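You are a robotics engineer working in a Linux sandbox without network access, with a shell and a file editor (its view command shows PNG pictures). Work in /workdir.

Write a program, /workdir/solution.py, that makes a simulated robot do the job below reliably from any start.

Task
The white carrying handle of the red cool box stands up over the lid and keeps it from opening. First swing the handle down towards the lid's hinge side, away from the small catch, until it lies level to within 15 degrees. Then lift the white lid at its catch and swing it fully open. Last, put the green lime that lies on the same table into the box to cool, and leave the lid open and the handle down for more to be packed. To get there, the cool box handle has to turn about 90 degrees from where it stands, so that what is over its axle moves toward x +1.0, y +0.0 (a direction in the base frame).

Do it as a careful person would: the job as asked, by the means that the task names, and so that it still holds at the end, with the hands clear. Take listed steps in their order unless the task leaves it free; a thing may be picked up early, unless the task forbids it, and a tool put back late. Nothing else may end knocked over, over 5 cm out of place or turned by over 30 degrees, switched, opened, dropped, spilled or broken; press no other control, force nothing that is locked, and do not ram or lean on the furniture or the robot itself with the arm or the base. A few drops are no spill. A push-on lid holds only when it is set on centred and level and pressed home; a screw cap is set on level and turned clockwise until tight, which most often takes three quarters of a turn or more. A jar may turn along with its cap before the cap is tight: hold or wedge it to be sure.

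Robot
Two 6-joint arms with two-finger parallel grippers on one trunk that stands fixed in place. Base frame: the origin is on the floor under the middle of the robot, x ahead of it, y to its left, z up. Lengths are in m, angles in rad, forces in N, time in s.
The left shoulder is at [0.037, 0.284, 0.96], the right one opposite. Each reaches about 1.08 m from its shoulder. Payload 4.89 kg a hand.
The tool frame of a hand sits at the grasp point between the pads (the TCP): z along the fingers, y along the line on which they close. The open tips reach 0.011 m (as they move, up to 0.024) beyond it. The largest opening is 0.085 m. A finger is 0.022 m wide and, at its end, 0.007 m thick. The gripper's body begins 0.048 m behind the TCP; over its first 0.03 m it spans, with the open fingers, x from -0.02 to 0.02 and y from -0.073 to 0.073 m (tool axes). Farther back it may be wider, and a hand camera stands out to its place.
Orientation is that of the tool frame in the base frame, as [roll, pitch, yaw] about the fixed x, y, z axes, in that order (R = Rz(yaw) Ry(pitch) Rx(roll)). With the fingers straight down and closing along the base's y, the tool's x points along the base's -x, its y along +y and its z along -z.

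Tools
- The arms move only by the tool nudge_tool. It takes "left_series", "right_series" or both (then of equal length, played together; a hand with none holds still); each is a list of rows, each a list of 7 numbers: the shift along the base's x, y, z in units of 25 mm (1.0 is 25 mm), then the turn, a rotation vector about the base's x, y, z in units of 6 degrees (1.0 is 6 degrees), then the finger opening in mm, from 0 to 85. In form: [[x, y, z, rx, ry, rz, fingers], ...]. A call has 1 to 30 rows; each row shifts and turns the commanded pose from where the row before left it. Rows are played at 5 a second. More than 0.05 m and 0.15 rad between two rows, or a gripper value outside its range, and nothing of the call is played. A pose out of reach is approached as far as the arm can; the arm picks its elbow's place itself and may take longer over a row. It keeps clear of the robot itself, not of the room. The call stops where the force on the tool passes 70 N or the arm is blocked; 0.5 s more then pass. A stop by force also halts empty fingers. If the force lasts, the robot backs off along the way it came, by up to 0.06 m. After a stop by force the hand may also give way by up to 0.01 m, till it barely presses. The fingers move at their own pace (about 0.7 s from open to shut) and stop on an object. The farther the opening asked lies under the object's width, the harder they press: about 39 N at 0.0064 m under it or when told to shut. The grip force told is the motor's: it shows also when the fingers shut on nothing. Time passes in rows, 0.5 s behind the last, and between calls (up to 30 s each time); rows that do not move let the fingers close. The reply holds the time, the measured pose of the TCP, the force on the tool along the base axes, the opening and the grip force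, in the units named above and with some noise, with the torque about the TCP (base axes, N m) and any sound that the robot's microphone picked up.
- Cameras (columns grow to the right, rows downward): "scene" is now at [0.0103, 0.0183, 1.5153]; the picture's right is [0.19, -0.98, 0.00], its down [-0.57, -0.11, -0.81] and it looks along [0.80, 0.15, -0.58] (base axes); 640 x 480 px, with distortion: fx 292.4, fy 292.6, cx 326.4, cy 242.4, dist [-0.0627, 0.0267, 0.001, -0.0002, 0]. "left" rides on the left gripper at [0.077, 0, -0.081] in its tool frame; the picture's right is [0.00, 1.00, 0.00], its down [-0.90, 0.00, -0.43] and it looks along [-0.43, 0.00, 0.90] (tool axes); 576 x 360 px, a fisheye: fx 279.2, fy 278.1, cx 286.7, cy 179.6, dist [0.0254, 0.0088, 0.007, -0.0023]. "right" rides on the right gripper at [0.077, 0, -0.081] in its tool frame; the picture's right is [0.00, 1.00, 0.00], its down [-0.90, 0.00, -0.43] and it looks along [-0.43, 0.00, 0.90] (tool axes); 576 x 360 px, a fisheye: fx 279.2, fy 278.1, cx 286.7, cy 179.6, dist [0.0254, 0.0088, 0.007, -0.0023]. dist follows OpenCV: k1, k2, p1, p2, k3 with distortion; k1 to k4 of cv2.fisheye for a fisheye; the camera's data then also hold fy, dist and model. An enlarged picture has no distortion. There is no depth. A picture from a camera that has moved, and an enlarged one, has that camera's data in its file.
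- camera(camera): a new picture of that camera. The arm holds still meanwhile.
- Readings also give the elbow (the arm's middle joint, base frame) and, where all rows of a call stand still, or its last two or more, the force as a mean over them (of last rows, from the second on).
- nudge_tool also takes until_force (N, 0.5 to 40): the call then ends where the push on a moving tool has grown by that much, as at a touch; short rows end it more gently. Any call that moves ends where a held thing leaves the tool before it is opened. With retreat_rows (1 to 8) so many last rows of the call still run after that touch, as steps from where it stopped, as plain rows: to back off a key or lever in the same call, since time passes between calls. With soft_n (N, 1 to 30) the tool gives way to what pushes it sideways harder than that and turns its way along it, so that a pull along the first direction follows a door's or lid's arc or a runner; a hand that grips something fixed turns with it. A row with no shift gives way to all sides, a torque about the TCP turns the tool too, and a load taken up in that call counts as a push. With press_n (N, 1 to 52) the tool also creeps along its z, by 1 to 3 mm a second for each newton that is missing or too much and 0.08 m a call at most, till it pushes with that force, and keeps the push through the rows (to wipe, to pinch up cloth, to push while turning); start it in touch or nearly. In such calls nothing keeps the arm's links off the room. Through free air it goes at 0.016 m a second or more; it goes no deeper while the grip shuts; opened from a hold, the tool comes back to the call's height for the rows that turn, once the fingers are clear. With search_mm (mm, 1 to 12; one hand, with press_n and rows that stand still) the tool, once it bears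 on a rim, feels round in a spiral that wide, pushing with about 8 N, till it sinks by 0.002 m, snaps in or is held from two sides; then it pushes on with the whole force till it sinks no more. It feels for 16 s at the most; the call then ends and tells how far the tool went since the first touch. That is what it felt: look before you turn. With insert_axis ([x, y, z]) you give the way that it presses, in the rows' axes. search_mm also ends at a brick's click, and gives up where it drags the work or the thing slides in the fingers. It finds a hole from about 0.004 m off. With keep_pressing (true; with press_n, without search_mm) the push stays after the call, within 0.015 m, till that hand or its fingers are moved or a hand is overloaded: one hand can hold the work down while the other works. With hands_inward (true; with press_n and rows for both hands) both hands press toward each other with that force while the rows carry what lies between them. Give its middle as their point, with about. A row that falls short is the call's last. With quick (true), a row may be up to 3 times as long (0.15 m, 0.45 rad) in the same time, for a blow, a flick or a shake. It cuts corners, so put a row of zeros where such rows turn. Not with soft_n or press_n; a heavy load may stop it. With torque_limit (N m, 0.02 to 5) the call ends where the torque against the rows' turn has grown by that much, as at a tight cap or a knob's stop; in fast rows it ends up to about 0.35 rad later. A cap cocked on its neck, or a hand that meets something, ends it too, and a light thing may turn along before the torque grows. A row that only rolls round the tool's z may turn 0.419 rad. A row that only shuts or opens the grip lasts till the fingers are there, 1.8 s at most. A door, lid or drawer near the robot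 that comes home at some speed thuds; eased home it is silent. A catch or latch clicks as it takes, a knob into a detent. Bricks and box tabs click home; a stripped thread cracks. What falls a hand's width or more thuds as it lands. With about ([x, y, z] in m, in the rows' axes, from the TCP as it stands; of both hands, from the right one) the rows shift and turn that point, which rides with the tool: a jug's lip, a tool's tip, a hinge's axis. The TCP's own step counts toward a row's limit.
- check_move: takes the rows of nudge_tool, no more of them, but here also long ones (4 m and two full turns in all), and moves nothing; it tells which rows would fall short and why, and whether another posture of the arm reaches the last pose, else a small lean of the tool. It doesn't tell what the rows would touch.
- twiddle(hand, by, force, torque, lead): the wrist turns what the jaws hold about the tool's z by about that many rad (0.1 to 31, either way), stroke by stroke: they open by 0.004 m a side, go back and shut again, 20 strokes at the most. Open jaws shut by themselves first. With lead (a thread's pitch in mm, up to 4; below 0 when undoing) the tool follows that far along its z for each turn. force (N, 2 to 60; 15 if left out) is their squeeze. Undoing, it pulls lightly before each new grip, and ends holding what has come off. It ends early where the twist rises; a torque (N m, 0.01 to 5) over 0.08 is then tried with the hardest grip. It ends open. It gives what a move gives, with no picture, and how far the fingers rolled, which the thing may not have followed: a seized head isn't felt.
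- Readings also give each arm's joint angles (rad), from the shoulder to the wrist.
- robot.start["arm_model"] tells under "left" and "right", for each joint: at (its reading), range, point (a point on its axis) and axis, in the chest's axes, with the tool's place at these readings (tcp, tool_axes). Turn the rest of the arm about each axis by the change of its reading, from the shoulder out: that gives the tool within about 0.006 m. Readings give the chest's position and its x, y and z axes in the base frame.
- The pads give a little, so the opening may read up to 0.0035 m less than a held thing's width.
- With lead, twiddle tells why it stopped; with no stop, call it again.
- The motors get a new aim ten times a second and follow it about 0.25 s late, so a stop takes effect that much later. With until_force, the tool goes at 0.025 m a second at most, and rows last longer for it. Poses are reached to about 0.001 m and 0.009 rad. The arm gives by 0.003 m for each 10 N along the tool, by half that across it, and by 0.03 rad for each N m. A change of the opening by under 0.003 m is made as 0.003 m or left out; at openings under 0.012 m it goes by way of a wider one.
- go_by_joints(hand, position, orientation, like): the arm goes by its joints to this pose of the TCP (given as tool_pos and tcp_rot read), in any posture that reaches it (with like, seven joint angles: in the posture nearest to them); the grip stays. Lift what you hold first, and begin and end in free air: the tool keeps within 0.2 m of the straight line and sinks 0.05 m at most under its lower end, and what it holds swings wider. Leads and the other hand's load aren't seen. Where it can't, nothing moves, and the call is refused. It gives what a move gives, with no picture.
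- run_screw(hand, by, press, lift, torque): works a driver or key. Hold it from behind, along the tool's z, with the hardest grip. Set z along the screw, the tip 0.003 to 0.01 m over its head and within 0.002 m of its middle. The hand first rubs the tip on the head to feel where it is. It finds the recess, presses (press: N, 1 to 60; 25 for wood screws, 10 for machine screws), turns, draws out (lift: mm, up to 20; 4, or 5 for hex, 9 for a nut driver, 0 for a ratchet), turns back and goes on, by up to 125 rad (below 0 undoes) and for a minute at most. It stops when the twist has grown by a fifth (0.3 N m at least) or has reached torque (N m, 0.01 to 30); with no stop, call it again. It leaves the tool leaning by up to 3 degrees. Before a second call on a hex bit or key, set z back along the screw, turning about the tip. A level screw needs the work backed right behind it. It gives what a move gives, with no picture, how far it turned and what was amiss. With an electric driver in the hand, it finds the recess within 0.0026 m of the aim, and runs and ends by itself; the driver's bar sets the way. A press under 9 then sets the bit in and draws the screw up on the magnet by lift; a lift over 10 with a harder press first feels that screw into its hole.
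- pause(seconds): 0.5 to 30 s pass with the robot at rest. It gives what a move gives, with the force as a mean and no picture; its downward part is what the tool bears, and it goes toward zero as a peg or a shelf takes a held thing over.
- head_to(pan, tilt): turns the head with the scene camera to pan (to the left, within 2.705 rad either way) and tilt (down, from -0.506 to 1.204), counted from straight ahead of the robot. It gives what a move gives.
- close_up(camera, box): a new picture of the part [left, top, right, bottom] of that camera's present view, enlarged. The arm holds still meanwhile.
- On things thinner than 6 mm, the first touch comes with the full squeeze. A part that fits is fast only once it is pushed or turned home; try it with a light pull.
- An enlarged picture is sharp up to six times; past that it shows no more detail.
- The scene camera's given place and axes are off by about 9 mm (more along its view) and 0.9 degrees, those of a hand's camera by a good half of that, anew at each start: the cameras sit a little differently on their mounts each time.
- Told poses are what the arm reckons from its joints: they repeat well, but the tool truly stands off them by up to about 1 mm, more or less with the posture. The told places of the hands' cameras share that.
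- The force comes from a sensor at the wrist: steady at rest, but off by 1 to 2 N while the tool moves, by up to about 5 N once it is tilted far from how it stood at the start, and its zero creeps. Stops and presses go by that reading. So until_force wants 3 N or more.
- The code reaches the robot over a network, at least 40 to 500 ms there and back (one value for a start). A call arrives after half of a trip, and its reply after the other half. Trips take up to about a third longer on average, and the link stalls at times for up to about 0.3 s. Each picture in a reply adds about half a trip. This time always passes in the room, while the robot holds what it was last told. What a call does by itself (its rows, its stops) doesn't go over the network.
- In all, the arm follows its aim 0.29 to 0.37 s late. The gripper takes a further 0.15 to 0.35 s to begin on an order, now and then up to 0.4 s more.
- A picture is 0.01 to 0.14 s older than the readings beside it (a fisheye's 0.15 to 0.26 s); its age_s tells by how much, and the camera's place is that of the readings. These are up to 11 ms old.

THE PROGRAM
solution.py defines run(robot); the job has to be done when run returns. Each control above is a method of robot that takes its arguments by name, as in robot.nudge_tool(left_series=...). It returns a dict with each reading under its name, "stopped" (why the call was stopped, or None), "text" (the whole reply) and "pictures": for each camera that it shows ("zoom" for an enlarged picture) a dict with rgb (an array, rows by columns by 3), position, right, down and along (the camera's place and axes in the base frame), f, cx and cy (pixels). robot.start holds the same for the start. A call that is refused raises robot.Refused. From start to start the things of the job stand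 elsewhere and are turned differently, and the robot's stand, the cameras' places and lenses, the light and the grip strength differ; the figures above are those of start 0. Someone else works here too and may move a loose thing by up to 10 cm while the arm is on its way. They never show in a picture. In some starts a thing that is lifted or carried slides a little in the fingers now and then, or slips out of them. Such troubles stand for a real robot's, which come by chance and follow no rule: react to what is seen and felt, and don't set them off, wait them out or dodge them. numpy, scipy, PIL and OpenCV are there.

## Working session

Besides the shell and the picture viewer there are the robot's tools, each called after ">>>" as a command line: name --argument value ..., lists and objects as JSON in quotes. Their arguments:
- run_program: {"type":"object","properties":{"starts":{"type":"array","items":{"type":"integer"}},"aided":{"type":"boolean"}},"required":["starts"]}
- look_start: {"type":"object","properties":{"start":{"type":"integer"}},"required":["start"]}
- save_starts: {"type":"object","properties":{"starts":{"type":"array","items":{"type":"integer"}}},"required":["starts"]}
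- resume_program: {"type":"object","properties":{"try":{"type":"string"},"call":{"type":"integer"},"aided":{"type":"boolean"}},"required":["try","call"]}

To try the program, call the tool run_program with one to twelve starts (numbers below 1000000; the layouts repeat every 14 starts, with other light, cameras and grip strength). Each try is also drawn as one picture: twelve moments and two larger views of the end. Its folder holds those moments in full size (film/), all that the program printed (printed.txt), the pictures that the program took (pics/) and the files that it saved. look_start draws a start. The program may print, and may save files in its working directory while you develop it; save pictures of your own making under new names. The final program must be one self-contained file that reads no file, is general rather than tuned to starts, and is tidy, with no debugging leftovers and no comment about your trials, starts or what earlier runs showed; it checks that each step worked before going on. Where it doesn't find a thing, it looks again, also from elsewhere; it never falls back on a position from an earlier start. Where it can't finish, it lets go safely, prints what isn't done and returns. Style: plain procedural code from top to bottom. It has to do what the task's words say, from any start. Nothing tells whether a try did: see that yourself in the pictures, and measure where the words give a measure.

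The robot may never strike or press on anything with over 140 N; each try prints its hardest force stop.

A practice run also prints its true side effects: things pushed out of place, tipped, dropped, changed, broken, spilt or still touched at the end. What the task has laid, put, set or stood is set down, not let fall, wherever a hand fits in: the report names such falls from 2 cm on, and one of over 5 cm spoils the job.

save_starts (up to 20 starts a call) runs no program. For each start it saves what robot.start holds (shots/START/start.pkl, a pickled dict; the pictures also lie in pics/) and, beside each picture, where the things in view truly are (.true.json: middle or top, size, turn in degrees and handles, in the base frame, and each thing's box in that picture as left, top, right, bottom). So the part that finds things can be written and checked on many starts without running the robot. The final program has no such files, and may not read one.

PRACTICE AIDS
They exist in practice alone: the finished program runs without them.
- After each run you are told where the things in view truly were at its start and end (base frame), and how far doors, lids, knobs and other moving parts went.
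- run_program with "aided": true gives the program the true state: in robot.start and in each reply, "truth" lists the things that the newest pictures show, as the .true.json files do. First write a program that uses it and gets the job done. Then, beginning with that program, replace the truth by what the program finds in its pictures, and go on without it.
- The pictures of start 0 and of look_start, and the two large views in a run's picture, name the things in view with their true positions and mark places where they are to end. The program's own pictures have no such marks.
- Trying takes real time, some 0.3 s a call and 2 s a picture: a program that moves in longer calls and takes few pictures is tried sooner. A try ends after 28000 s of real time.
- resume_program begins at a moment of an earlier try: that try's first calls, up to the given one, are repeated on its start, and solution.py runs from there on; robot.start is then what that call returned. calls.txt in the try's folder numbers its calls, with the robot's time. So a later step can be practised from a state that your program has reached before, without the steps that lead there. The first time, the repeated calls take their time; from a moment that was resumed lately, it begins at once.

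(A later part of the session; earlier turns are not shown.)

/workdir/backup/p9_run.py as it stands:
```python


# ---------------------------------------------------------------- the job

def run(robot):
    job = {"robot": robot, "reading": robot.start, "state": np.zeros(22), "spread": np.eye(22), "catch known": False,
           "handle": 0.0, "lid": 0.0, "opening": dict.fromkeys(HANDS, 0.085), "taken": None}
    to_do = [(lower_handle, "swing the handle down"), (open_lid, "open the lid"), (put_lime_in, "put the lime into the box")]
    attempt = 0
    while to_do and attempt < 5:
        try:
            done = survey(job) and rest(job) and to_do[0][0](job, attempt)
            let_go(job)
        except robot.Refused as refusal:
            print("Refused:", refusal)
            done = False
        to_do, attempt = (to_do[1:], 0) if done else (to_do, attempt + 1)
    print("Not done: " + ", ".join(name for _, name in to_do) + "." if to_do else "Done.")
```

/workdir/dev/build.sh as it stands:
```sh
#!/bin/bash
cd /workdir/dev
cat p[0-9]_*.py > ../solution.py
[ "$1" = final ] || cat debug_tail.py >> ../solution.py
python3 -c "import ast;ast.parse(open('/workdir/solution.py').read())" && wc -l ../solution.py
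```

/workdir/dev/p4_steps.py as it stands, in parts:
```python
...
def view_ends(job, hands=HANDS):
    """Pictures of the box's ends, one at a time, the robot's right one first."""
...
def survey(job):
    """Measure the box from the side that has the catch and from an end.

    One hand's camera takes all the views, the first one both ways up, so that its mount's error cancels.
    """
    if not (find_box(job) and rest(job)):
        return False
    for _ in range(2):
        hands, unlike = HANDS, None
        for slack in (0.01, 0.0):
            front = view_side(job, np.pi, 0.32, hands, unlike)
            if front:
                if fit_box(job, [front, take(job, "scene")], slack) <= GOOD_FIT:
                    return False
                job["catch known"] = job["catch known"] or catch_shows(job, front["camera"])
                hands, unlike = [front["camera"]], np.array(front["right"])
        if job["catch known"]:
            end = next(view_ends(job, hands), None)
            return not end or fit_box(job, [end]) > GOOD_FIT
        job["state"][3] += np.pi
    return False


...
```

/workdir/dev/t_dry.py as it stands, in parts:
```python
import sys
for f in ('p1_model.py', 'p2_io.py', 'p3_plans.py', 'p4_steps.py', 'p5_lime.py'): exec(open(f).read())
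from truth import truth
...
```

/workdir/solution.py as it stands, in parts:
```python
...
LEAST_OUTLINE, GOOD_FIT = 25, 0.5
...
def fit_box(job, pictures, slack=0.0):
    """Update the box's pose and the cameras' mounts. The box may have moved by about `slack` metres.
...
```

```bash
cd /workdir/dev && cat p5_lime.py p9_run.py
```

```text
# ---------------------------------------------------------------- the lime's steps

def look_down_at(job, spot, height):
    """A hand camera's picture of a spot from about this high above it, or None."""
    toward_robot = unit(-spot * [1, 1, 0])
    eyes = spot + height * np.array([Z + share * toward_robot + aside * np.cross(Z, toward_robot)
                                     for share in (0, 0.1, 0.3, 0.6) for aside in (0, 0.2, -0.2)])
    hand = look_at(job, spot, eyes)
    return hand and take(job, hand)


def lime_in_box(job, picture):
    lime = picture and see_lime(job, picture, job["state"][2] + FLOOR + LIME_RADIUS)
    return bool(lime) and oblong_distance(*to_box(job["state"], lime[0])[:2], 0.09, 0.145, 0.02) < 0


def find_lime(job):
    """The lime's middle and heading on the table, looking all round the box if need be; or None."""
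    around = [[0, -0.35, 0], [-0.25, 0, 0], [0, 0.35, 0], [0.25, -0.3, 0], [0.25, 0.3, 0], [0, -0.6, 0]]
    from_here = (take(job, camera) for camera in CAMERAS[::-1])
    from_elsewhere = (look_down_at(job, spot, 0.45) for spot in to_base(job["state"], around))
    for picture in itertools.chain(from_here, from_elsewhere):
        lime = picture and see_lime(job, picture, job["state"][2] + LIME_RADIUS)
        if lime and oblong_distance(*to_box(job["state"], lime[0])[:2], 0.12, 0.177, 0.03) > 0:
            return lime
    return None


def grip_lime(job, hand):
    """Close by small steps until the fingers press lightly, so as not to crush the lime. False if they are empty."""
    while job["reading"][hand + "_grasp_force"] < LIME_GRIP:
        if job["opening"][hand] < 0.034:
            return False
        set_fingers(job, hand, min(job["opening"][hand] - 0.0032, 0.0592))
    return True


def hover_over(job, ways, lime):
    """Bring a hand over the lime, by preference the one that reaches deeper into the box. Returns that hand, or None."""
    plans = [(merit - 1200 * ways[hand][0][-1, 2], hand, point, frame)
             for hand in HANDS if ways[hand] for merit, point, frame in grasp_plans(job, hand, *lime)[:15:3]]
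    for _, hand, point, frame in sorted(plans, key=lambda plan: -plan[0]):
        if approach(job, hand, point - 0.14 * frame[:, 2], frame):
            return hand
        if job["reading"]["stopped"]:
            break
    return None


def pick_lime(job, ways):
    """Take the lime, looking again on the way in, since it may be moved. Returns the hand that holds it, or None."""
    lime = None
    for tries in range(8):
        lime = lime or (rest(job) and find_lime(job))
        hand = lime and hover_over(job, ways, lime)
        if not hand or box_moved(job, hand):
            return None
        frame = pose_now(job, hand)[1]
        # Look from above, from half way in and from the grasp itself; begin again if the lime lies otherwise.
        for back in (0.06, 0.0, None):
            settle(job)
            expected, lime = lime, see_lime(job, take(job, hand), job["state"][2] + LIME_RADIUS, near=lime[0])
            if not lime or np.linalg.norm(lime[0] - expected[0]) > 0.012:
                break
            if back == 0.06 and abs(np.sin(lime[1] - expected[1])) > 0.25 + 0.15 * tries:
                break
            if back is None:
                if grip_lime(job, hand):
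                    job["taken"] = (hand, *pose_now(job, hand))
                    return hand
                set_fingers(job, hand, WIDE_OPEN)
            elif not follow(job, hand, [lime[0] - (LIME_DEPTH + back) * frame[:, 2]], [frame], until_force=8):
                draw_back(job, hand, 0.08)
                return None
        if back != 0.06:
            draw_back(job, hand, 0.08)
    return None


def set_lime_down(job, hand, points, frames):
    """Carry the lime over the box, lower it as far as it goes, let go there and come back up."""
    draw_back(job, hand, 0.06, 0.01)
    point, frame = pose_now(job, hand)
    if grip_lime(job, hand):
        travel(job, hand, joints_for(hand, np.r_[point[:2], points[0, 2]], frame), 0.025)
    if not (grip_lime(job, hand) and travel(job, hand, joints_for(hand, points[0], frames[0]), 0.025)):
        return
    if not grip_lime(job, hand) or box_moved(job, hand) or not in_reach(job, hand, points, frames):
        return
    if follow(job, hand, points[:-2], frames[:-2], until_force=8):
        follow(job, hand, points[-2:], frames[-2:], 0.003, until_force=3.5)
    point = pose_now(job, hand)[0]
    if point[2] < job["state"][2] + FLOOR + LIME_RADIUS + LIME_DEPTH + 0.04:
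        set_fingers(job, hand, max(LIME_RELEASE, job["reading"][hand + "_gripper_width"] + 0.012))
        job["taken"] = None
    above = points[:, 2] > min(point[2] + 0.003, points[1, 2])
    follow(job, hand, points[above][::-1], frames[above][::-1], 0.015)


def let_go(job):
    """Set the lime back where it was taken if a hand still has it, then open the hands and draw them clear."""
    if job["taken"] and not grip_lime(job, job["taken"][0]):
        print("The lime slipped out of the fingers.")
    elif job["taken"]:
        hand, point, frame = job["taken"]
        if not travel(job, hand, joints_for(hand, point - 0.06 * frame[:, 2], frame), 0.025):
            return
        follow(job, hand, [point], [frame], 0.004, until_force=4)
        set_fingers(job, hand, WIDE_OPEN)
        draw_back(job, hand, 0.08)
    job["taken"] = None
    rest(job)
    for hand in HANDS:
        if job["opening"][hand] < WIDE_OPEN:
            set_fingers(job, hand, WIDE_OPEN)


def put_lime_in(job, attempt):
    """Put the lime into the box and see that it lies there."""
    ways = {hand: lowering_plan(job, hand) for hand in HANDS}
    hand = pick_lime(job, ways)
    if hand:
        set_lime_down(job, hand, *ways[hand])
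        if not job["taken"] and lime_in_box(job, take(job, hand)):
            return True
        let_go(job)
    return not job["taken"] and lime_in_box(job, look_down_at(job, to_base(job["state"], [0, 0, FLOOR]), 0.45))


# ---------------------------------------------------------------- the job

def carry_out(job, step):
    """Try a step a few times, measuring the box before each try and clearing the hands after it. True once it worked."""
    for attempt in range(5):
        done = False
        try:
            done = survey(job) and rest(job) and step(job, attempt)
        except job["robot"].Refused as refusal:
            print("Refused:", refusal)
        try:
            let_go(job)
        except job["robot"].Refused as refusal:
            print("Refused:", refusal)
        if done:
            return True
    return False


def run(robot):
    job = {"robot": robot, "reading": robot.start, "opening": dict.fromkeys(HANDS, WIDE_OPEN),
           "state": np.zeros(22), "spread": np.eye(22), "catch known": False, "doubted": np.full(2, np.inf),
           "handle": 0.0, "lid": 0.0, "taken": None}
    if not carry_out(job, lower_handle):
        print("Not done: the handle is not down, the lid is not open and the lime is not in the box.")
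    elif not carry_out(job, open_lid):
        print("Not done: the lid is not open and the lime is not in the box.")
    elif not carry_out(job, put_lime_in):
        print("Not done: the lime is not in the box.")
    elif not (lid_is_open(job) or carry_out(job, open_lid)):
        print("Not done: the lid did not stay open.")
    else:
        print("Done: the handle is down, the lid is open and the lime is in the box.")
```

```bash
cd /workdir/dev && python3 - <<'EOF'
p='p4_steps.py'
s=open(p).read()
old="""            end = next(view_ends(job, hands), None)
            return not end or fit_box(job, [end]) > GOOD_FIT
"""
new="""            fit_box(job, itertools.islice(view_ends(job, hands), 1))
            return True
"""
assert s.count(old)==1
open(p,'w').write(s.replace(old,new))
EOF
./build.sh final; grep -nEi "debug|truth|trial|FAULT|pickle|open\(" ../solution.py; python3 -m pyflakes ../solution.py 2>&1 | head; awk 'length>140' ../solution.py | wc -l; cp ../solution.py ../backup/solution_final_candidate1.py; ls /workdir
```

```text
1061 ../solution.py
266:    noise = np.random.default_rng(0).normal(size=(120, 1, 6)) * [1, 1, 1, 1, 1, 0.3]
711:    random, middle, width = np.random.default_rng(0), usual, np.array(spread)
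872:def lid_is_open(job):
879:    if attempt and lid_is_open(job):
894:            return lid_is_open(job)
1058:    elif not (lid_is_open(job) or carry_out(job, open_lid)):
python3.13: No module named pyflakes
0
backup
dev
pics
runs
shots
solution.py
start0
```

>>> run_program --starts '[700000,700001,700002,700003,700004,700005,700006,700007,700008,700009,700010,700011]'

```text
start 700000: the program ran to its end; ended at 343 s after 154 calls; force stops 0; side effects: none; picture: runs/030_start700000/film.png
truly, at the start (base frame, m): cool box handle middle [0.576, 0.195, 1.124], turned to 0.0 degrees (shut -96.0, open 96.0); cool box lid middle [0.575, 0.192, 1.075], turned to -0.0 degrees (shut 0.0, open 105.0); lime middle [0.654, -0.297, 0.773], turned -150.0 degrees; cool box middle [0.576, 0.192, 0.894], turned -91.0 degrees
truly, at the end (base frame, m): cool box handle middle [0.712, 0.192, 0.974], turned to -96.0 degrees (shut -96.0, open 96.0); cool box lid middle [0.774, 0.189, 1.157], turned to 105.0 degrees (shut 0.0, open 105.0); lime middle [0.543, 0.211, 0.8], turned 30.0 degrees; cool box middle [0.576, 0.192, 0.894], turned -91.0 degrees
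truly, parts that move: cool box handle turns from -96 (shut) to 96 (open) degrees: 0 at the start, -96 to 0 on the way, -96 at the end; cool box lid turns from 0 (shut) to 105 (open) degrees: -0 at the start, -0 to 105 on the way, 105 at the end
Done: the handle is down, the lid is open and the lime is in the box.

start 700001: the program ran to its end; ended at 320 s after 151 calls; force stops 0; side effects: none; picture: runs/030_start700001/film.png
truly, at the start (base frame, m): cool box handle middle [0.556, 0.21, 1.124], turned to 0.0 degrees (shut -96.0, open 96.0); cool box lid middle [0.555, 0.207, 1.075], turned to -0.0 degrees (shut 0.0, open 105.0); lime middle [0.761, -0.291, 0.773], turned -129.0 degrees; cool box middle [0.556, 0.207, 0.894], turned -79.0 degrees
truly, at the end (base frame, m): cool box handle middle [0.689, 0.235, 0.974], turned to -96.0 degrees (shut -96.0, open 96.0); cool box lid middle [0.751, 0.245, 1.157], turned to 105.0 degrees (shut 0.0, open 105.0); lime middle [0.495, 0.205, 0.799], turned 10.0 degrees; cool box middle [0.556, 0.207, 0.894], turned -79.0 degrees
truly, parts that move: cool box handle turns from -96 (shut) to 96 (open) degrees: 0 at the start, -96 to 0 on the way, -96 at the end; cool box lid turns from 0 (shut) to 105 (open) degrees: -0 at the start, -0 to 105 on the way, 105 at the end
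Done: the handle is down, the lid is open and the lime is in the box.

start 700002: the program ran to its end; ended at 390 s after 145 calls; force stops 0; side effects: none; picture: runs/030_start700002/film.png
truly, at the start (base frame, m): cool box handle middle [0.664, 0.173, 1.124], turned to 0.0 degrees (shut -96.0, open 96.0); cool box lid middle [0.664, 0.171, 1.075], turned to -0.0 degrees (shut 0.0, open 105.0); lime middle [0.564, -0.3, 0.773], turned 84.0 degrees; cool box middle [0.665, 0.171, 0.894], turned -71.0 degrees
truly, at the end (base frame, m): cool box handle middle [0.794, 0.219, 0.974], turned to -96.0 degrees (shut -96.0, open 96.0); cool box lid middle [0.854, 0.237, 1.157], turned to 105.0 degrees (shut 0.0, open 105.0); lime middle [0.648, 0.134, 0.799], turned 111.0 degrees; cool box middle [0.667, 0.171, 0.894], turned -71.0 degrees
truly, parts that move: cool box handle turns from -96 (shut) to 96 (open) degrees: 0 at the start, -96 to 0 on the way, -96 at the end; cool box lid turns from 0 (shut) to 105 (open) degrees: -0 at the start, -0 to 105 on the way, 105 at the end
Done: the handle is down, the lid is open and the lime is in the box.

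start 700003: the program ran to its end; ended at 339 s after 150 calls; force stops 0; side effects: none; picture: runs/030_start700003/film.png
truly, at the start (base frame, m): cool box handle middle [0.532, 0.145, 1.124], turned to 0.0 degrees (shut -96.0, open 96.0); cool box lid middle [0.53, 0.143, 1.075], turned to -0.0 degrees (shut 0.0, open 105.0); lime middle [0.637, -0.129, 0.773], turned 64.0 degrees; cool box middle [0.531, 0.143, 0.894], turned -105.0 degrees
truly, at the end (base frame, m): cool box handle middle [0.663, 0.11, 0.974], turned to -96.0 degrees (shut -96.0, open 96.0); cool box lid middle [0.723, 0.092, 1.157], turned to 105.0 degrees (shut 0.0, open 105.0); lime middle [0.503, 0.142, 0.799], turned 168.0 degrees; cool box middle [0.532, 0.143, 0.894], turned -105.0 degrees
truly, parts that move: cool box handle turns from -96 (shut) to 96 (open) degrees: 0 at the start, -96 to 0 on the way, -96 at the end; cool box lid turns from 0 (shut) to 105 (open) degrees: -0 at the start, -0 to 105 on the way, 105 at the end
Done: the handle is down, the lid is open and the lime is in the box.

start 700004: the program ran to its end; ended at 332 s after 152 calls; force stops 0; side effects: none; picture: runs/030_start700004/film.png
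truly, at the start (base frame, m): cool box handle middle [0.603, 0.228, 1.124], turned to 0.0 degrees (shut -96.0, open 96.0); cool box lid middle [0.606, 0.227, 1.075], turned to -0.0 degrees (shut 0.0, open 105.0); lime middle [0.753, -0.18, 0.773], turned 166.0 degrees; cool box middle [0.606, 0.228, 0.894], turned -4.0 degrees
truly, at the end (base frame, m): cool box handle middle [0.613, 0.365, 0.974], turned to -96.0 degrees (shut -96.0, open 96.0); cool box lid middle [0.621, 0.427, 1.157], turned to 105.0 degrees (shut 0.0, open 105.0); lime middle [0.603, 0.187, 0.799], turned 114.0 degrees; cool box middle [0.606, 0.229, 0.894], turned -4.0 degrees
truly, parts that move: cool box handle turns from -96 (shut) to 96 (open) degrees: 0 at the start, -96 to 0 on the way, -96 at the end; cool box lid turns from 0 (shut) to 105 (open) degrees: -0 at the start, -0 to 105 on the way, 105 at the end
Done: the handle is down, the lid is open and the lime is in the box.

start 700005: the program ran to its end; ended at 333 s after 149 calls; force stops 0; side effects: none; picture: runs/030_start700005/film.png
truly, at the start (base frame, m): cool box handle middle [0.619, 0.235, 1.124], turned to 0.0 degrees (shut -96.0, open 96.0); cool box lid middle [0.618, 0.232, 1.075], turned to -0.0 degrees (shut 0.0, open 105.0); lime middle [0.566, -0.144, 0.773], turned 38.0 degrees; cool box middle [0.619, 0.232, 0.894], turned -89.0 degrees
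truly, at the end (base frame, m): cool box handle middle [0.755, 0.236, 0.974], turned to -96.0 degrees (shut -96.0, open 96.0); cool box lid middle [0.817, 0.234, 1.157], turned to 105.0 degrees (shut 0.0, open 105.0); lime middle [0.592, 0.162, 0.799], turned 126.0 degrees; cool box middle [0.619, 0.232, 0.894], turned -89.0 degrees
truly, parts that move: cool box handle turns from -96 (shut) to 96 (open) degrees: 0 at the start, -96 to 0 on the way, -96 at the end; cool box lid turns from 0 (shut) to 105 (open) degrees: -0 at the start, -0 to 105 on the way, 105 at the end
Done: the handle is down, the lid is open and the lime is in the box.

start 700006: the program ran to its end; ended at 361 s after 149 calls; force stops 0; side effects: none; picture: runs/030_start700006/film.png
truly, at the start (base frame, m): cool box handle middle [0.622, 0.195, 1.124], turned to 0.0 degrees (shut -96.0, open 96.0); cool box lid middle [0.622, 0.193, 1.075], turned to -0.0 degrees (shut 0.0, open 105.0); lime middle [0.569, -0.195, 0.773], turned 131.0 degrees; cool box middle [0.623, 0.193, 0.894], turned -75.0 degrees
truly, at the end (base frame, m): cool box handle middle [0.755, 0.232, 0.974], turned to -96.0 degrees (shut -96.0, open 96.0); cool box lid middle [0.816, 0.246, 1.157], turned to 105.0 degrees (shut 0.0, open 105.0); lime middle [0.605, 0.153, 0.8], turned -47.0 degrees; cool box middle [0.625, 0.193, 0.894], turned -75.0 degrees
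truly, parts that move: cool box handle turns from -96 (shut) to 96 (open) degrees: 0 at the start, -96 to 0 on the way, -96 at the end; cool box lid turns from 0 (shut) to 105 (open) degrees: -0 at the start, -0 to 105 on the way, 105 at the end
Done: the handle is down, the lid is open and the lime is in the box.

start 700007: the program ran to its end; ended at 354 s after 150 calls; force stops 0; side effects: none; picture: runs/030_start700007/film.png
truly, at the start (base frame, m): cool box handle middle [0.55, 0.011, 1.124], turned to 0.0 degrees (shut -96.0, open 96.0); cool box lid middle [0.549, 0.008, 1.075], turned to -0.0 degrees (shut 0.0, open 105.0); lime middle [0.548, -0.289, 0.773], turned -177.0 degrees; cool box middle [0.55, 0.008, 0.894], turned -91.0 degrees
truly, at the end (base frame, m): cool box handle middle [0.688, 0.009, 0.974], turned to -96.0 degrees (shut -96.0, open 96.0); cool box lid middle [0.75, 0.006, 1.157], turned to 105.0 degrees (shut 0.0, open 105.0); lime middle [0.534, 0.039, 0.799], turned -115.0 degrees; cool box middle [0.552, 0.008, 0.894], turned -91.0 degrees
truly, parts that move: cool box handle turns from -96 (shut) to 96 (open) degrees: 0 at the start, -96 to 0 on the way, -96 at the end; cool box lid turns from 0 (shut) to 105 (open) degrees: -0 at the start, -0 to 105 on the way, 105 at the end
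Done: the handle is down, the lid is open and the lime is in the box.

start 700008: the program ran to its end; ended at 339 s after 145 calls; force stops 0; side effects: none; picture: runs/030_start700008/film.png
truly, at the start (base frame, m): cool box handle middle [0.64, 0.236, 1.124], turned to 0.0 degrees (shut -96.0, open 96.0); cool box lid middle [0.64, 0.234, 1.075], turned to -0.0 degrees (shut 0.0, open 105.0); lime middle [0.555, -0.325, 0.773], turned 59.0 degrees; cool box middle [0.641, 0.234, 0.894], turned -71.0 degrees
truly, at the end (base frame, m): cool box handle middle [0.77, 0.282, 0.974], turned to -96.0 degrees (shut -96.0, open 96.0); cool box lid middle [0.83, 0.3, 1.157], turned to 105.0 degrees (shut 0.0, open 105.0); lime middle [0.61, 0.216, 0.8], turned 119.0 degrees; cool box middle [0.642, 0.234, 0.894], turned -71.0 degrees
truly, parts that move: cool box handle turns from -96 (shut) to 96 (open) degrees: 0 at the start, -96 to 0 on the way, -96 at the end; cool box lid turns from 0 (shut) to 105 (open) degrees: -0 at the start, -0 to 105 on the way, 105 at the end
Done: the handle is down, the lid is open and the lime is in the box.

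start 700009: the program ran to its end; ended at 339 s after 150 calls; force stops 0; side effects: none; picture: runs/030_start700009/film.png
truly, at the start (base frame, m): cool box handle middle [0.586, 0.218, 1.124], turned to 0.0 degrees (shut -96.0, open 96.0); cool box lid middle [0.585, 0.215, 1.075], turned to -0.0 degrees (shut 0.0, open 105.0); lime middle [0.476, -0.198, 0.773], turned 68.0 degrees; cool box middle [0.586, 0.215, 0.894], turned -92.0 degrees
truly, at the end (base frame, m): cool box handle middle [0.722, 0.213, 0.974], turned to -96.0 degrees (shut -96.0, open 96.0); cool box lid middle [0.784, 0.209, 1.157], turned to 105.0 degrees (shut 0.0, open 105.0); lime middle [0.549, 0.152, 0.799], turned 99.0 degrees; cool box middle [0.586, 0.215, 0.894], turned -92.0 degrees
truly, parts that move: cool box handle turns from -96 (shut) to 96 (open) degrees: 0 at the start, -96 to 0 on the way, -96 at the end; cool box lid turns from 0 (shut) to 105 (open) degrees: -0 at the start, -0 to 105 on the way, 105 at the end
Done: the handle is down, the lid is open and the lime is in the box.

start 700010: the program ran to its end; ended at 305 s after 151 calls; force stops 0; side effects: none; picture: runs/030_start700010/film.png
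truly, at the start (base frame, m): cool box handle middle [0.577, 0.27, 1.124], turned to 0.0 degrees (shut -96.0, open 96.0); cool box lid middle [0.577, 0.268, 1.075], turned to -0.0 degrees (shut 0.0, open 105.0); lime middle [0.478, -0.17, 0.773], turned 136.0 degrees; cool box middle [0.578, 0.268, 0.894], turned -74.0 degrees
truly, at the end (base frame, m): cool box handle middle [0.708, 0.309, 0.974], turned to -96.0 degrees (shut -96.0, open 96.0); cool box lid middle [0.769, 0.324, 1.157], turned to 105.0 degrees (shut 0.0, open 105.0); lime middle [0.566, 0.209, 0.799], turned 124.0 degrees; cool box middle [0.578, 0.268, 0.894], turned -74.0 degrees
truly, parts that move: cool box handle turns from -96 (shut) to 96 (open) degrees: 0 at the start, -96 to 0 on the way, -96 at the end; cool box lid turns from 0 (shut) to 105 (open) degrees: -0 at the start, -0 to 105 on the way, 105 at the end
Done: the handle is down, the lid is open and the lime is in the box.

start 700011: the program ran to its end; ended at 373 s after 148 calls; force stops 0; side effects: none; picture: runs/030_start700011/film.png
truly, at the start (base frame, m): cool box handle middle [0.504, 0.159, 1.124], turned to 0.0 degrees (shut -96.0, open 96.0); cool box lid middle [0.502, 0.157, 1.075], turned to -0.0 degrees (shut 0.0, open 105.0); lime middle [0.608, -0.182, 0.773], turned -79.0 degrees; cool box middle [0.503, 0.157, 0.894], turned -113.0 degrees
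truly, at the end (base frame, m): cool box handle middle [0.629, 0.107, 0.974], turned to -96.0 degrees (shut -96.0, open 96.0); cool box lid middle [0.686, 0.08, 1.157], turned to 105.0 degrees (shut 0.0, open 105.0); lime middle [0.472, 0.145, 0.799], turned -60.0 degrees; cool box middle [0.503, 0.157, 0.894], turned -113.0 degrees
truly, parts that move: cool box handle turns from -96 (shut) to 96 (open) degrees: 0 at the start, -96 to 0 on the way, -96 at the end; cool box lid turns from 0 (shut) to 105 (open) degrees: -0 at the start, -0 to 105 on the way, 105 at the end
Done: the handle is down, the lid is open and the lime is in the box.
```

View /workdir/runs/030_start700007/film.png

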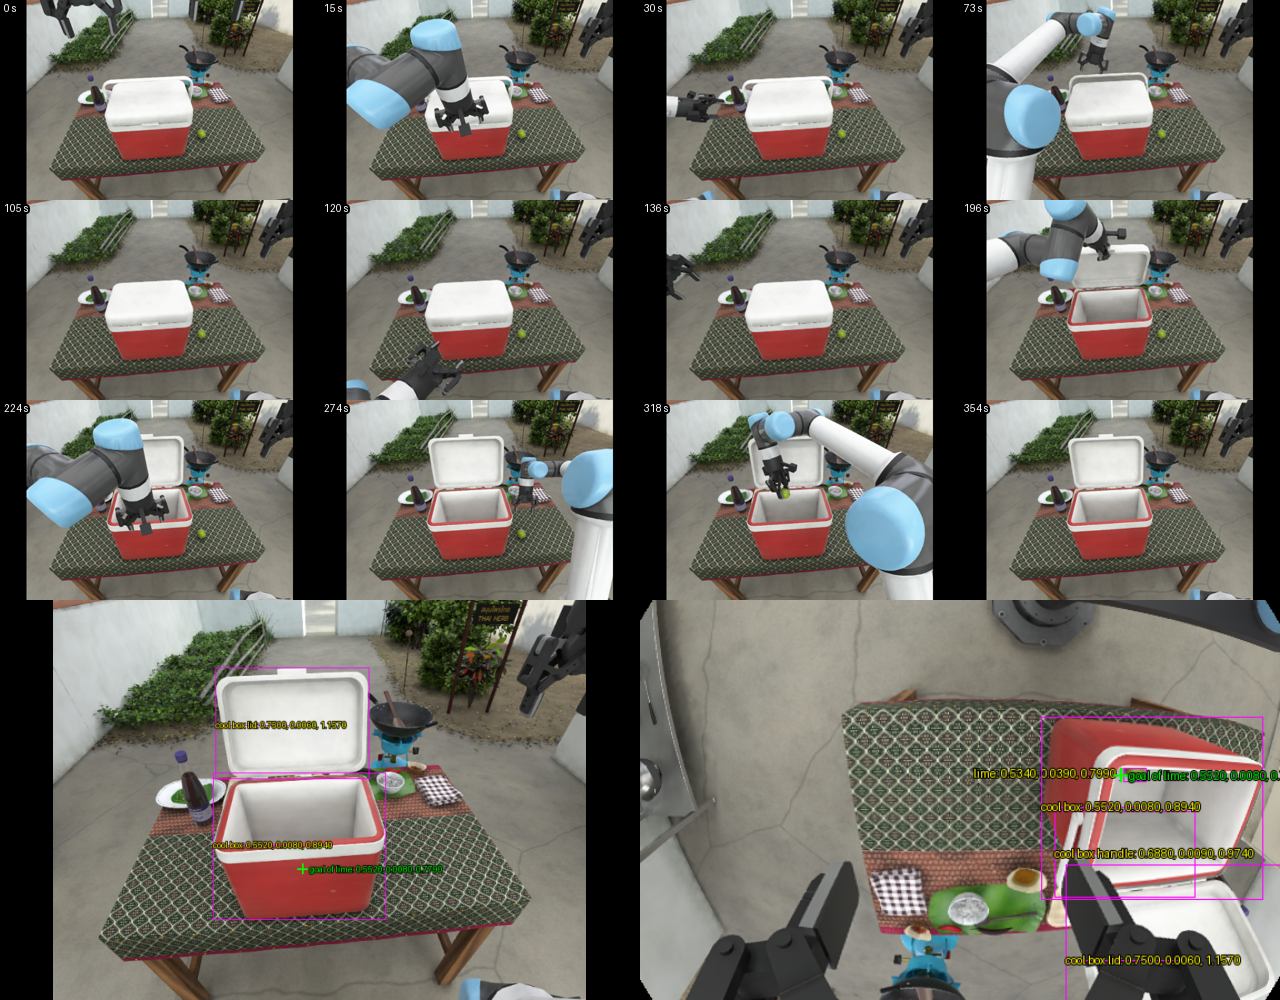

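>>> run_program --starts '[700012,700013,420014,420015,420016,420017,420018,420020,420021,420022,420026,420027]'

```text
start 700012: the program ran to its end; ended at 291 s after 146 calls; force stops 0; side effects: none; picture: runs/031_start700012/film.png
truly, at the start (base frame, m): cool box handle middle [0.597, 0.293, 1.124], turned to 0.0 degrees (shut -96.0, open 96.0); cool box lid middle [0.597, 0.291, 1.075], turned to -0.0 degrees (shut 0.0, open 105.0); lime middle [0.73, -0.165, 0.773], turned -60.0 degrees; cool box middle [0.598, 0.291, 0.894], turned -65.0 degrees
truly, at the end (base frame, m): cool box handle middle [0.72, 0.351, 0.974], turned to -96.0 degrees (shut -96.0, open 96.0); cool box lid middle [0.778, 0.375, 1.157], turned to 105.0 degrees (shut 0.0, open 105.0); cool box middle [0.598, 0.291, 0.894], turned -65.0 degrees
truly, parts that move: cool box handle turns from -96 (shut) to 96 (open) degrees: 0 at the start, -96 to 0 on the way, -96 at the end; cool box lid turns from 0 (shut) to 105 (open) degrees: -0 at the start, -0 to 105 on the way, 105 at the end
Done: the handle is down, the lid is open and the lime is in the box.

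start 700013: the program ran to its end; ended at 326 s after 152 calls; force stops 0; side effects: none; picture: runs/031_start700013/film.png
truly, at the start (base frame, m): cool box handle middle [0.489, 0.039, 1.124], turned to 0.0 degrees (shut -96.0, open 96.0); cool box lid middle [0.487, 0.036, 1.075], turned to -0.0 degrees (shut 0.0, open 105.0); lime middle [0.391, -0.317, 0.773], turned 78.0 degrees; cool box middle [0.488, 0.036, 0.894], turned -104.0 degrees
truly, at the end (base frame, m): cool box handle middle [0.62, 0.005, 0.974], turned to -96.0 degrees (shut -96.0, open 96.0); cool box lid middle [0.68, -0.013, 1.157], turned to 105.0 degrees (shut 0.0, open 105.0); lime middle [0.457, 0.03, 0.799], turned 123.0 degrees; cool box middle [0.488, 0.036, 0.894], turned -104.0 degrees
truly, parts that move: cool box handle turns from -96 (shut) to 96 (open) degrees: 0 at the start, -96 to 0 on the way, -96 at the end; cool box lid turns from 0 (shut) to 105 (open) degrees: -0 at the start, -0 to 105 on the way, 105 at the end
Done: the handle is down, the lid is open and the lime is in the box.

start 420014: the program ran to its end; ended at 363 s after 150 calls; force stops 0; side effects: none; picture: runs/031_start420014/film.png
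truly, at the start (base frame, m): cool box handle middle [0.576, 0.195, 1.124], turned to 0.0 degrees (shut -96.0, open 96.0); cool box lid middle [0.575, 0.192, 1.075], turned to -0.0 degrees (shut 0.0, open 105.0); lime middle [0.654, -0.297, 0.773], turned -150.0 degrees; cool box middle [0.576, 0.192, 0.894], turned -91.0 degrees
truly, at the end (base frame, m): cool box handle middle [0.712, 0.192, 0.974], turned to -96.0 degrees (shut -96.0, open 96.0); cool box lid middle [0.774, 0.189, 1.157], turned to 105.0 degrees (shut 0.0, open 105.0); lime middle [0.534, 0.206, 0.8], turned 4.0 degrees; cool box middle [0.576, 0.192, 0.894], turned -91.0 degrees
truly, parts that move: cool box handle turns from -96 (shut) to 96 (open) degrees: 0 at the start, -96 to 0 on the way, -96 at the end; cool box lid turns from 0 (shut) to 105 (open) degrees: -0 at the start, -0 to 105 on the way, 105 at the end
Done: the handle is down, the lid is open and the lime is in the box.

start 420015: the program ran to its end; ended at 323 s after 152 calls; force stops 0; side effects: none; picture: runs/031_start420015/film.png
truly, at the start (base frame, m): cool box handle middle [0.555, 0.21, 1.124], turned to 0.0 degrees (shut -96.0, open 96.0); cool box lid middle [0.555, 0.207, 1.075], turned to -0.0 degrees (shut 0.0, open 105.0); lime middle [0.761, -0.291, 0.773], turned -129.0 degrees; cool box middle [0.556, 0.207, 0.894], turned -79.0 degrees
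truly, at the end (base frame, m): cool box handle middle [0.689, 0.236, 0.974], turned to -96.0 degrees (shut -96.0, open 96.0); cool box lid middle [0.751, 0.245, 1.157], turned to 105.0 degrees (shut 0.0, open 105.0); lime middle [0.501, 0.207, 0.799], turned -28.0 degrees; cool box middle [0.556, 0.207, 0.894], turned -79.0 degrees
truly, parts that move: cool box handle turns from -96 (shut) to 96 (open) degrees: 0 at the start, -96 to 0 on the way, -96 at the end; cool box lid turns from 0 (shut) to 105 (open) degrees: -0 at the start, -0 to 105 on the way, 105 at the end
Done: the handle is down, the lid is open and the lime is in the box.

start 420016: the program ran to its end; ended at 328 s after 145 calls; force stops 0; side effects: none; picture: runs/031_start420016/film.png
truly, at the start (base frame, m): cool box handle middle [0.664, 0.173, 1.124], turned to 0.0 degrees (shut -96.0, open 96.0); cool box lid middle [0.664, 0.171, 1.075], turned to -0.0 degrees (shut 0.0, open 105.0); lime middle [0.564, -0.3, 0.773], turned 84.0 degrees; cool box middle [0.665, 0.171, 0.894], turned -71.0 degrees
truly, at the end (base frame, m): cool box handle middle [0.794, 0.219, 0.974], turned to -96.0 degrees (shut -96.0, open 96.0); cool box lid middle [0.854, 0.238, 1.157], turned to 105.0 degrees (shut 0.0, open 105.0); lime middle [0.644, 0.156, 0.799], turned 69.0 degrees; cool box middle [0.667, 0.171, 0.894], turned -70.0 degrees
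truly, parts that move: cool box handle turns from -96 (shut) to 96 (open) degrees: 0 at the start, -96 to 0 on the way, -96 at the end; cool box lid turns from 0 (shut) to 105 (open) degrees: -0 at the start, -0 to 105 on the way, 105 at the end
Done: the handle is down, the lid is open and the lime is in the box.

start 420017: the program ran to its end; ended at 331 s after 150 calls; force stops 0; side effects: none; picture: runs/031_start420017/film.png
truly, at the start (base frame, m): cool box handle middle [0.532, 0.145, 1.124], turned to 0.0 degrees (shut -96.0, open 96.0); cool box lid middle [0.53, 0.143, 1.075], turned to -0.0 degrees (shut 0.0, open 105.0); lime middle [0.637, -0.129, 0.773], turned 64.0 degrees; cool box middle [0.531, 0.143, 0.894], turned -105.0 degrees
truly, at the end (base frame, m): cool box handle middle [0.664, 0.11, 0.974], turned to -96.0 degrees (shut -96.0, open 96.0); cool box lid middle [0.724, 0.092, 1.157], turned to 105.0 degrees (shut 0.0, open 105.0); lime middle [0.506, 0.144, 0.799], turned 152.0 degrees; cool box middle [0.532, 0.142, 0.894], turned -105.0 degrees
truly, parts that move: cool box handle turns from -96 (shut) to 96 (open) degrees: 0 at the start, -96 to 0 on the way, -96 at the end; cool box lid turns from 0 (shut) to 105 (open) degrees: -0 at the start, -0 to 105 on the way, 105 at the end
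Done: the handle is down, the lid is open and the lime is in the box.

start 420018: the program ran to its end; ended at 363 s after 152 calls; force stops 0; side effects: none; picture: runs/031_start420018/film.png
truly, at the start (base frame, m): cool box handle middle [0.603, 0.228, 1.124], turned to 0.0 degrees (shut -96.0, open 96.0); cool box lid middle [0.606, 0.227, 1.075], turned to -0.0 degrees (shut 0.0, open 105.0); lime middle [0.753, -0.18, 0.773], turned 166.0 degrees; cool box middle [0.606, 0.228, 0.894], turned -4.0 degrees
truly, at the end (base frame, m): cool box handle middle [0.614, 0.368, 0.974], turned to -96.0 degrees (shut -96.0, open 96.0); cool box lid middle [0.621, 0.431, 1.157], turned to 105.0 degrees (shut 0.0, open 105.0); cool box middle [0.607, 0.233, 0.894], turned -4.0 degrees
truly, parts that move: cool box handle turns from -96 (shut) to 96 (open) degrees: 0 at the start, -96 to 0 on the way, -96 at the end; cool box lid turns from 0 (shut) to 105 (open) degrees: -0 at the start, -0 to 105 on the way, 105 at the end
Done: the handle is down, the lid is open and the lime is in the box.

start 420020: the program ran to its end; ended at 309 s after 141 calls; force stops 0; side effects: none; picture: runs/031_start420020/film.png
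truly, at the start (base frame, m): cool box handle middle [0.622, 0.195, 1.124], turned to 0.0 degrees (shut -96.0, open 96.0); cool box lid middle [0.622, 0.193, 1.075], turned to -0.0 degrees (shut 0.0, open 105.0); lime middle [0.569, -0.195, 0.773], turned 131.0 degrees; cool box middle [0.623, 0.193, 0.894], turned -75.0 degrees
truly, at the end (base frame, m): cool box handle middle [0.754, 0.232, 0.974], turned to -96.0 degrees (shut -96.0, open 96.0); cool box lid middle [0.816, 0.246, 1.157], turned to 105.0 degrees (shut 0.0, open 105.0); lime middle [0.601, 0.147, 0.799], turned -52.0 degrees; cool box middle [0.624, 0.193, 0.894], turned -75.0 degrees
truly, parts that move: cool box handle turns from -96 (shut) to 96 (open) degrees: 0 at the start, -96 to 0 on the way, -96 at the end; cool box lid turns from 0 (shut) to 105 (open) degrees: -0 at the start, -0 to 105 on the way, 105 at the end
Done: the handle is down, the lid is open and the lime is in the box.

start 420021: the program ran to its end; ended at 369 s after 150 calls; force stops 0; side effects: none; picture: runs/031_start420021/film.png
truly, at the start (base frame, m): cool box handle middle [0.55, 0.011, 1.124], turned to 0.0 degrees (shut -96.0, open 96.0); cool box lid middle [0.549, 0.008, 1.075], turned to -0.0 degrees (shut 0.0, open 105.0); lime middle [0.548, -0.289, 0.773], turned -177.0 degrees; cool box middle [0.55, 0.008, 0.894], turned -91.0 degrees
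truly, at the end (base frame, m): cool box handle middle [0.686, 0.009, 0.974], turned to -96.0 degrees (shut -96.0, open 96.0); cool box lid middle [0.749, 0.006, 1.157], turned to 105.0 degrees (shut 0.0, open 105.0); lime middle [0.526, 0.015, 0.799], turned -112.0 degrees; cool box middle [0.55, 0.008, 0.894], turned -91.0 degrees
truly, parts that move: cool box handle turns from -96 (shut) to 96 (open) degrees: 0 at the start, -96 to 0 on the way, -96 at the end; cool box lid turns from 0 (shut) to 105 (open) degrees: -0 at the start, -0 to 105 on the way, 105 at the end
Done: the handle is down, the lid is open and the lime is in the box.

start 420022: the program ran to its end; ended at 332 s after 145 calls; force stops 0; side effects: none; picture: runs/031_start420022/film.png
truly, at the start (base frame, m): cool box handle middle [0.64, 0.236, 1.124], turned to 0.0 degrees (shut -96.0, open 96.0); cool box lid middle [0.64, 0.234, 1.075], turned to -0.0 degrees (shut 0.0, open 105.0); lime middle [0.555, -0.325, 0.773], turned 59.0 degrees; cool box middle [0.641, 0.234, 0.894], turned -71.0 degrees
truly, at the end (base frame, m): cool box handle middle [0.77, 0.282, 0.974], turned to -96.0 degrees (shut -96.0, open 96.0); cool box lid middle [0.83, 0.3, 1.157], turned to 105.0 degrees (shut 0.0, open 105.0); lime middle [0.639, 0.199, 0.799], turned 127.0 degrees; cool box middle [0.643, 0.234, 0.894], turned -71.0 degrees
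truly, parts that move: cool box handle turns from -96 (shut) to 96 (open) degrees: 0 at the start, -96 to 0 on the way, -96 at the end; cool box lid turns from 0 (shut) to 105 (open) degrees: -0 at the start, -0 to 105 on the way, 105 at the end
Done: the handle is down, the lid is open and the lime is in the box.

start 420026: the program ran to its end; ended at 349 s after 144 calls; force stops 0; side effects: none; picture: runs/031_start420026/film.png
truly, at the start (base frame, m): cool box handle middle [0.597, 0.293, 1.124], turned to 0.0 degrees (shut -96.0, open 96.0); cool box lid middle [0.597, 0.291, 1.075], turned to -0.0 degrees (shut 0.0, open 105.0); lime middle [0.73, -0.165, 0.773], turned -60.0 degrees; cool box middle [0.598, 0.291, 0.894], turned -65.0 degrees
truly, at the end (base frame, m): cool box handle middle [0.72, 0.351, 0.974], turned to -96.0 degrees (shut -96.0, open 96.0); cool box lid middle [0.778, 0.375, 1.157], turned to 105.0 degrees (shut 0.0, open 105.0); lime middle [0.584, 0.192, 0.799], turned -88.0 degrees; cool box middle [0.598, 0.291, 0.894], turned -65.0 degrees
truly, parts that move: cool box handle turns from -96 (shut) to 96 (open) degrees: 0 at the start, -96 to 0 on the way, -96 at the end; cool box lid turns from 0 (shut) to 105 (open) degrees: -0 at the start, -0 to 105 on the way, 105 at the end
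Done: the handle is down, the lid is open and the lime is in the box.

start 420027: the program ran to its end; ended at 323 s after 146 calls; force stops 0; side effects: none; picture: runs/031_start420027/film.png
truly, at the start (base frame, m): cool box handle middle [0.489, 0.039, 1.124], turned to 0.0 degrees (shut -96.0, open 96.0); cool box lid middle [0.487, 0.036, 1.075], turned to -0.0 degrees (shut 0.0, open 105.0); lime middle [0.391, -0.317, 0.773], turned 78.0 degrees; cool box middle [0.488, 0.036, 0.894], turned -104.0 degrees
truly, at the end (base frame, m): cool box handle middle [0.62, 0.005, 0.974], turned to -96.0 degrees (shut -96.0, open 96.0); cool box lid middle [0.68, -0.013, 1.157], turned to 105.0 degrees (shut 0.0, open 105.0); lime middle [0.454, 0.041, 0.8], turned 131.0 degrees; cool box middle [0.488, 0.036, 0.894], turned -104.0 degrees
truly, parts that move: cool box handle turns from -96 (shut) to 96 (open) degrees: 0 at the start, -96 to 0 on the way, -96 at the end; cool box lid turns from 0 (shut) to 105 (open) degrees: -0 at the start, -0 to 105 on the way, 105 at the end
Done: the handle is down, the lid is open and the lime is in the box.
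```

```bash
cd /workdir/runs; for r in 031_start700012 031_start420018; do ls $r/pics/*.png | tail -5; tail -12 $r/calls.txt | cut -c1-200; done; echo; grep -ih "stop" 03[01]_*/calls.txt | cut -c1-220 | head -20; cat 03[01]_*/printed.txt | sort | uniq -c
```

```text
031_start700012/pics/134_right.png
031_start700012/pics/154_scene.png
031_start700012/pics/155_left.png
031_start700012/pics/163_right.png
031_start700012/pics/169_scene.png
135 258.4 s check_move
136 269.9 s nudge_tool
137 273.8 s nudge_tool
138 275.0 s nudge_tool
139 276.1 s pause
140 282.7 s nudge_tool
141 282.8 s camera
142 282.9 s check_move
143 288.3 s nudge_tool
144 289.6 s nudge_tool
145 290.6 s pause
146 290.7 s camera
031_start420018/pics/141_right.png
031_start420018/pics/161_scene.png
031_start420018/pics/162_left.png
031_start420018/pics/170_right.png
031_start420018/pics/175_scene.png
141 327.6 s check_move
142 339.2 s nudge_tool
143 343.2 s nudge_tool
144 344.7 s nudge_tool
145 346.0 s pause
146 353.0 s nudge_tool
147 353.3 s camera
148 353.8 s check_move
149 359.5 s nudge_tool
150 361.1 s nudge_tool
151 362.4 s pause
152 362.7 s camera

     24 Done: the handle is down, the lid is open and the lime is in the box.
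```

```bash
cd /workdir/runs; python3 - <<'EOF'
from PIL import Image
a=Image.open('031_start700012/pics/163_right.png');b=Image.open('031_start420018/pics/170_right.png')
c=Image.new('RGB',(a.width*2,a.height));c.paste(a,(0,0));c.paste(b,(a.width,0));c.save('/workdir/dev/last_two.png')
EOF
ls 031_start700012; head -30 031_start700012/calls.txt
```

```text
calls.txt
film
film.png
pics
printed.txt
solution.py
1 1.1 s head_to
2 1.1 s camera
3 1.6 s camera
4 1.6 s camera
5 1.9 s check_move
6 3.4 s nudge_tool
7 3.5 s check_move
8 7.1 s nudge_tool
9 7.2 s check_move
10 9.8 s nudge_tool
11 10.9 s pause
12 10.9 s camera
13 11.0 s camera
14 11.2 s camera
15 11.3 s close_up
16 11.4 s check_move
17 16.9 s nudge_tool
18 17.9 s pause
19 18.0 s camera
20 18.0 s camera
21 18.4 s check_move
22 22.4 s nudge_tool
23 23.5 s pause
24 23.5 s camera
25 23.8 s check_move
26 29.2 s nudge_tool
27 29.5 s check_move
28 30.4 s nudge_tool
29 30.4 s check_move
30 40.4 s nudge_tool
```

View /workdir/dev/last_two.png

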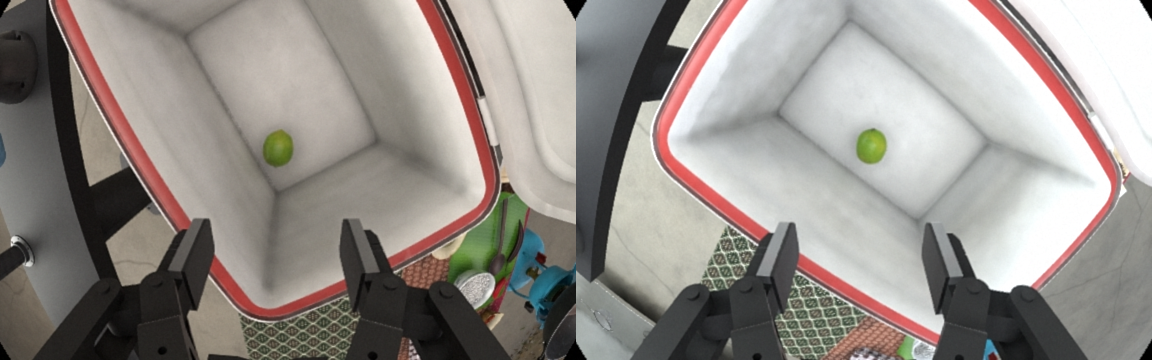

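```bash
cd /workdir; cmp solution.py runs/030_start700000/solution.py && cmp solution.py runs/031_start420027/solution.py && echo identical; grep -nE "^(import|from) " solution.py; tail -16 solution.py
```

```text
identical
9:import itertools
11:import cv2
12:import numpy as np
13:from scipy.optimize import least_squares
14:from scipy.spatial.transform import Rotation


def run(robot):
    job = {"robot": robot, "reading": robot.start, "opening": dict.fromkeys(HANDS, WIDE_OPEN),
           "state": np.zeros(22), "spread": np.eye(22), "catch known": False, "doubted": np.full(2, np.inf),
           "handle": 0.0, "lid": 0.0, "taken": None}
    if not carry_out(job, lower_handle):
        print("Not done: the handle is not down, the lid is not open and the lime is not in the box.")
    elif not carry_out(job, open_lid):
        print("Not done: the lid is not open and the lime is not in the box.")
    elif not carry_out(job, put_lime_in):
        print("Not done: the lime is not in the box.")
    elif not (lid_is_open(job) or carry_out(job, open_lid)):
        print("Not done: the lid did not stay open.")
    else:
        print("Done: the handle is down, the lid is open and the lime is in the box.")
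```

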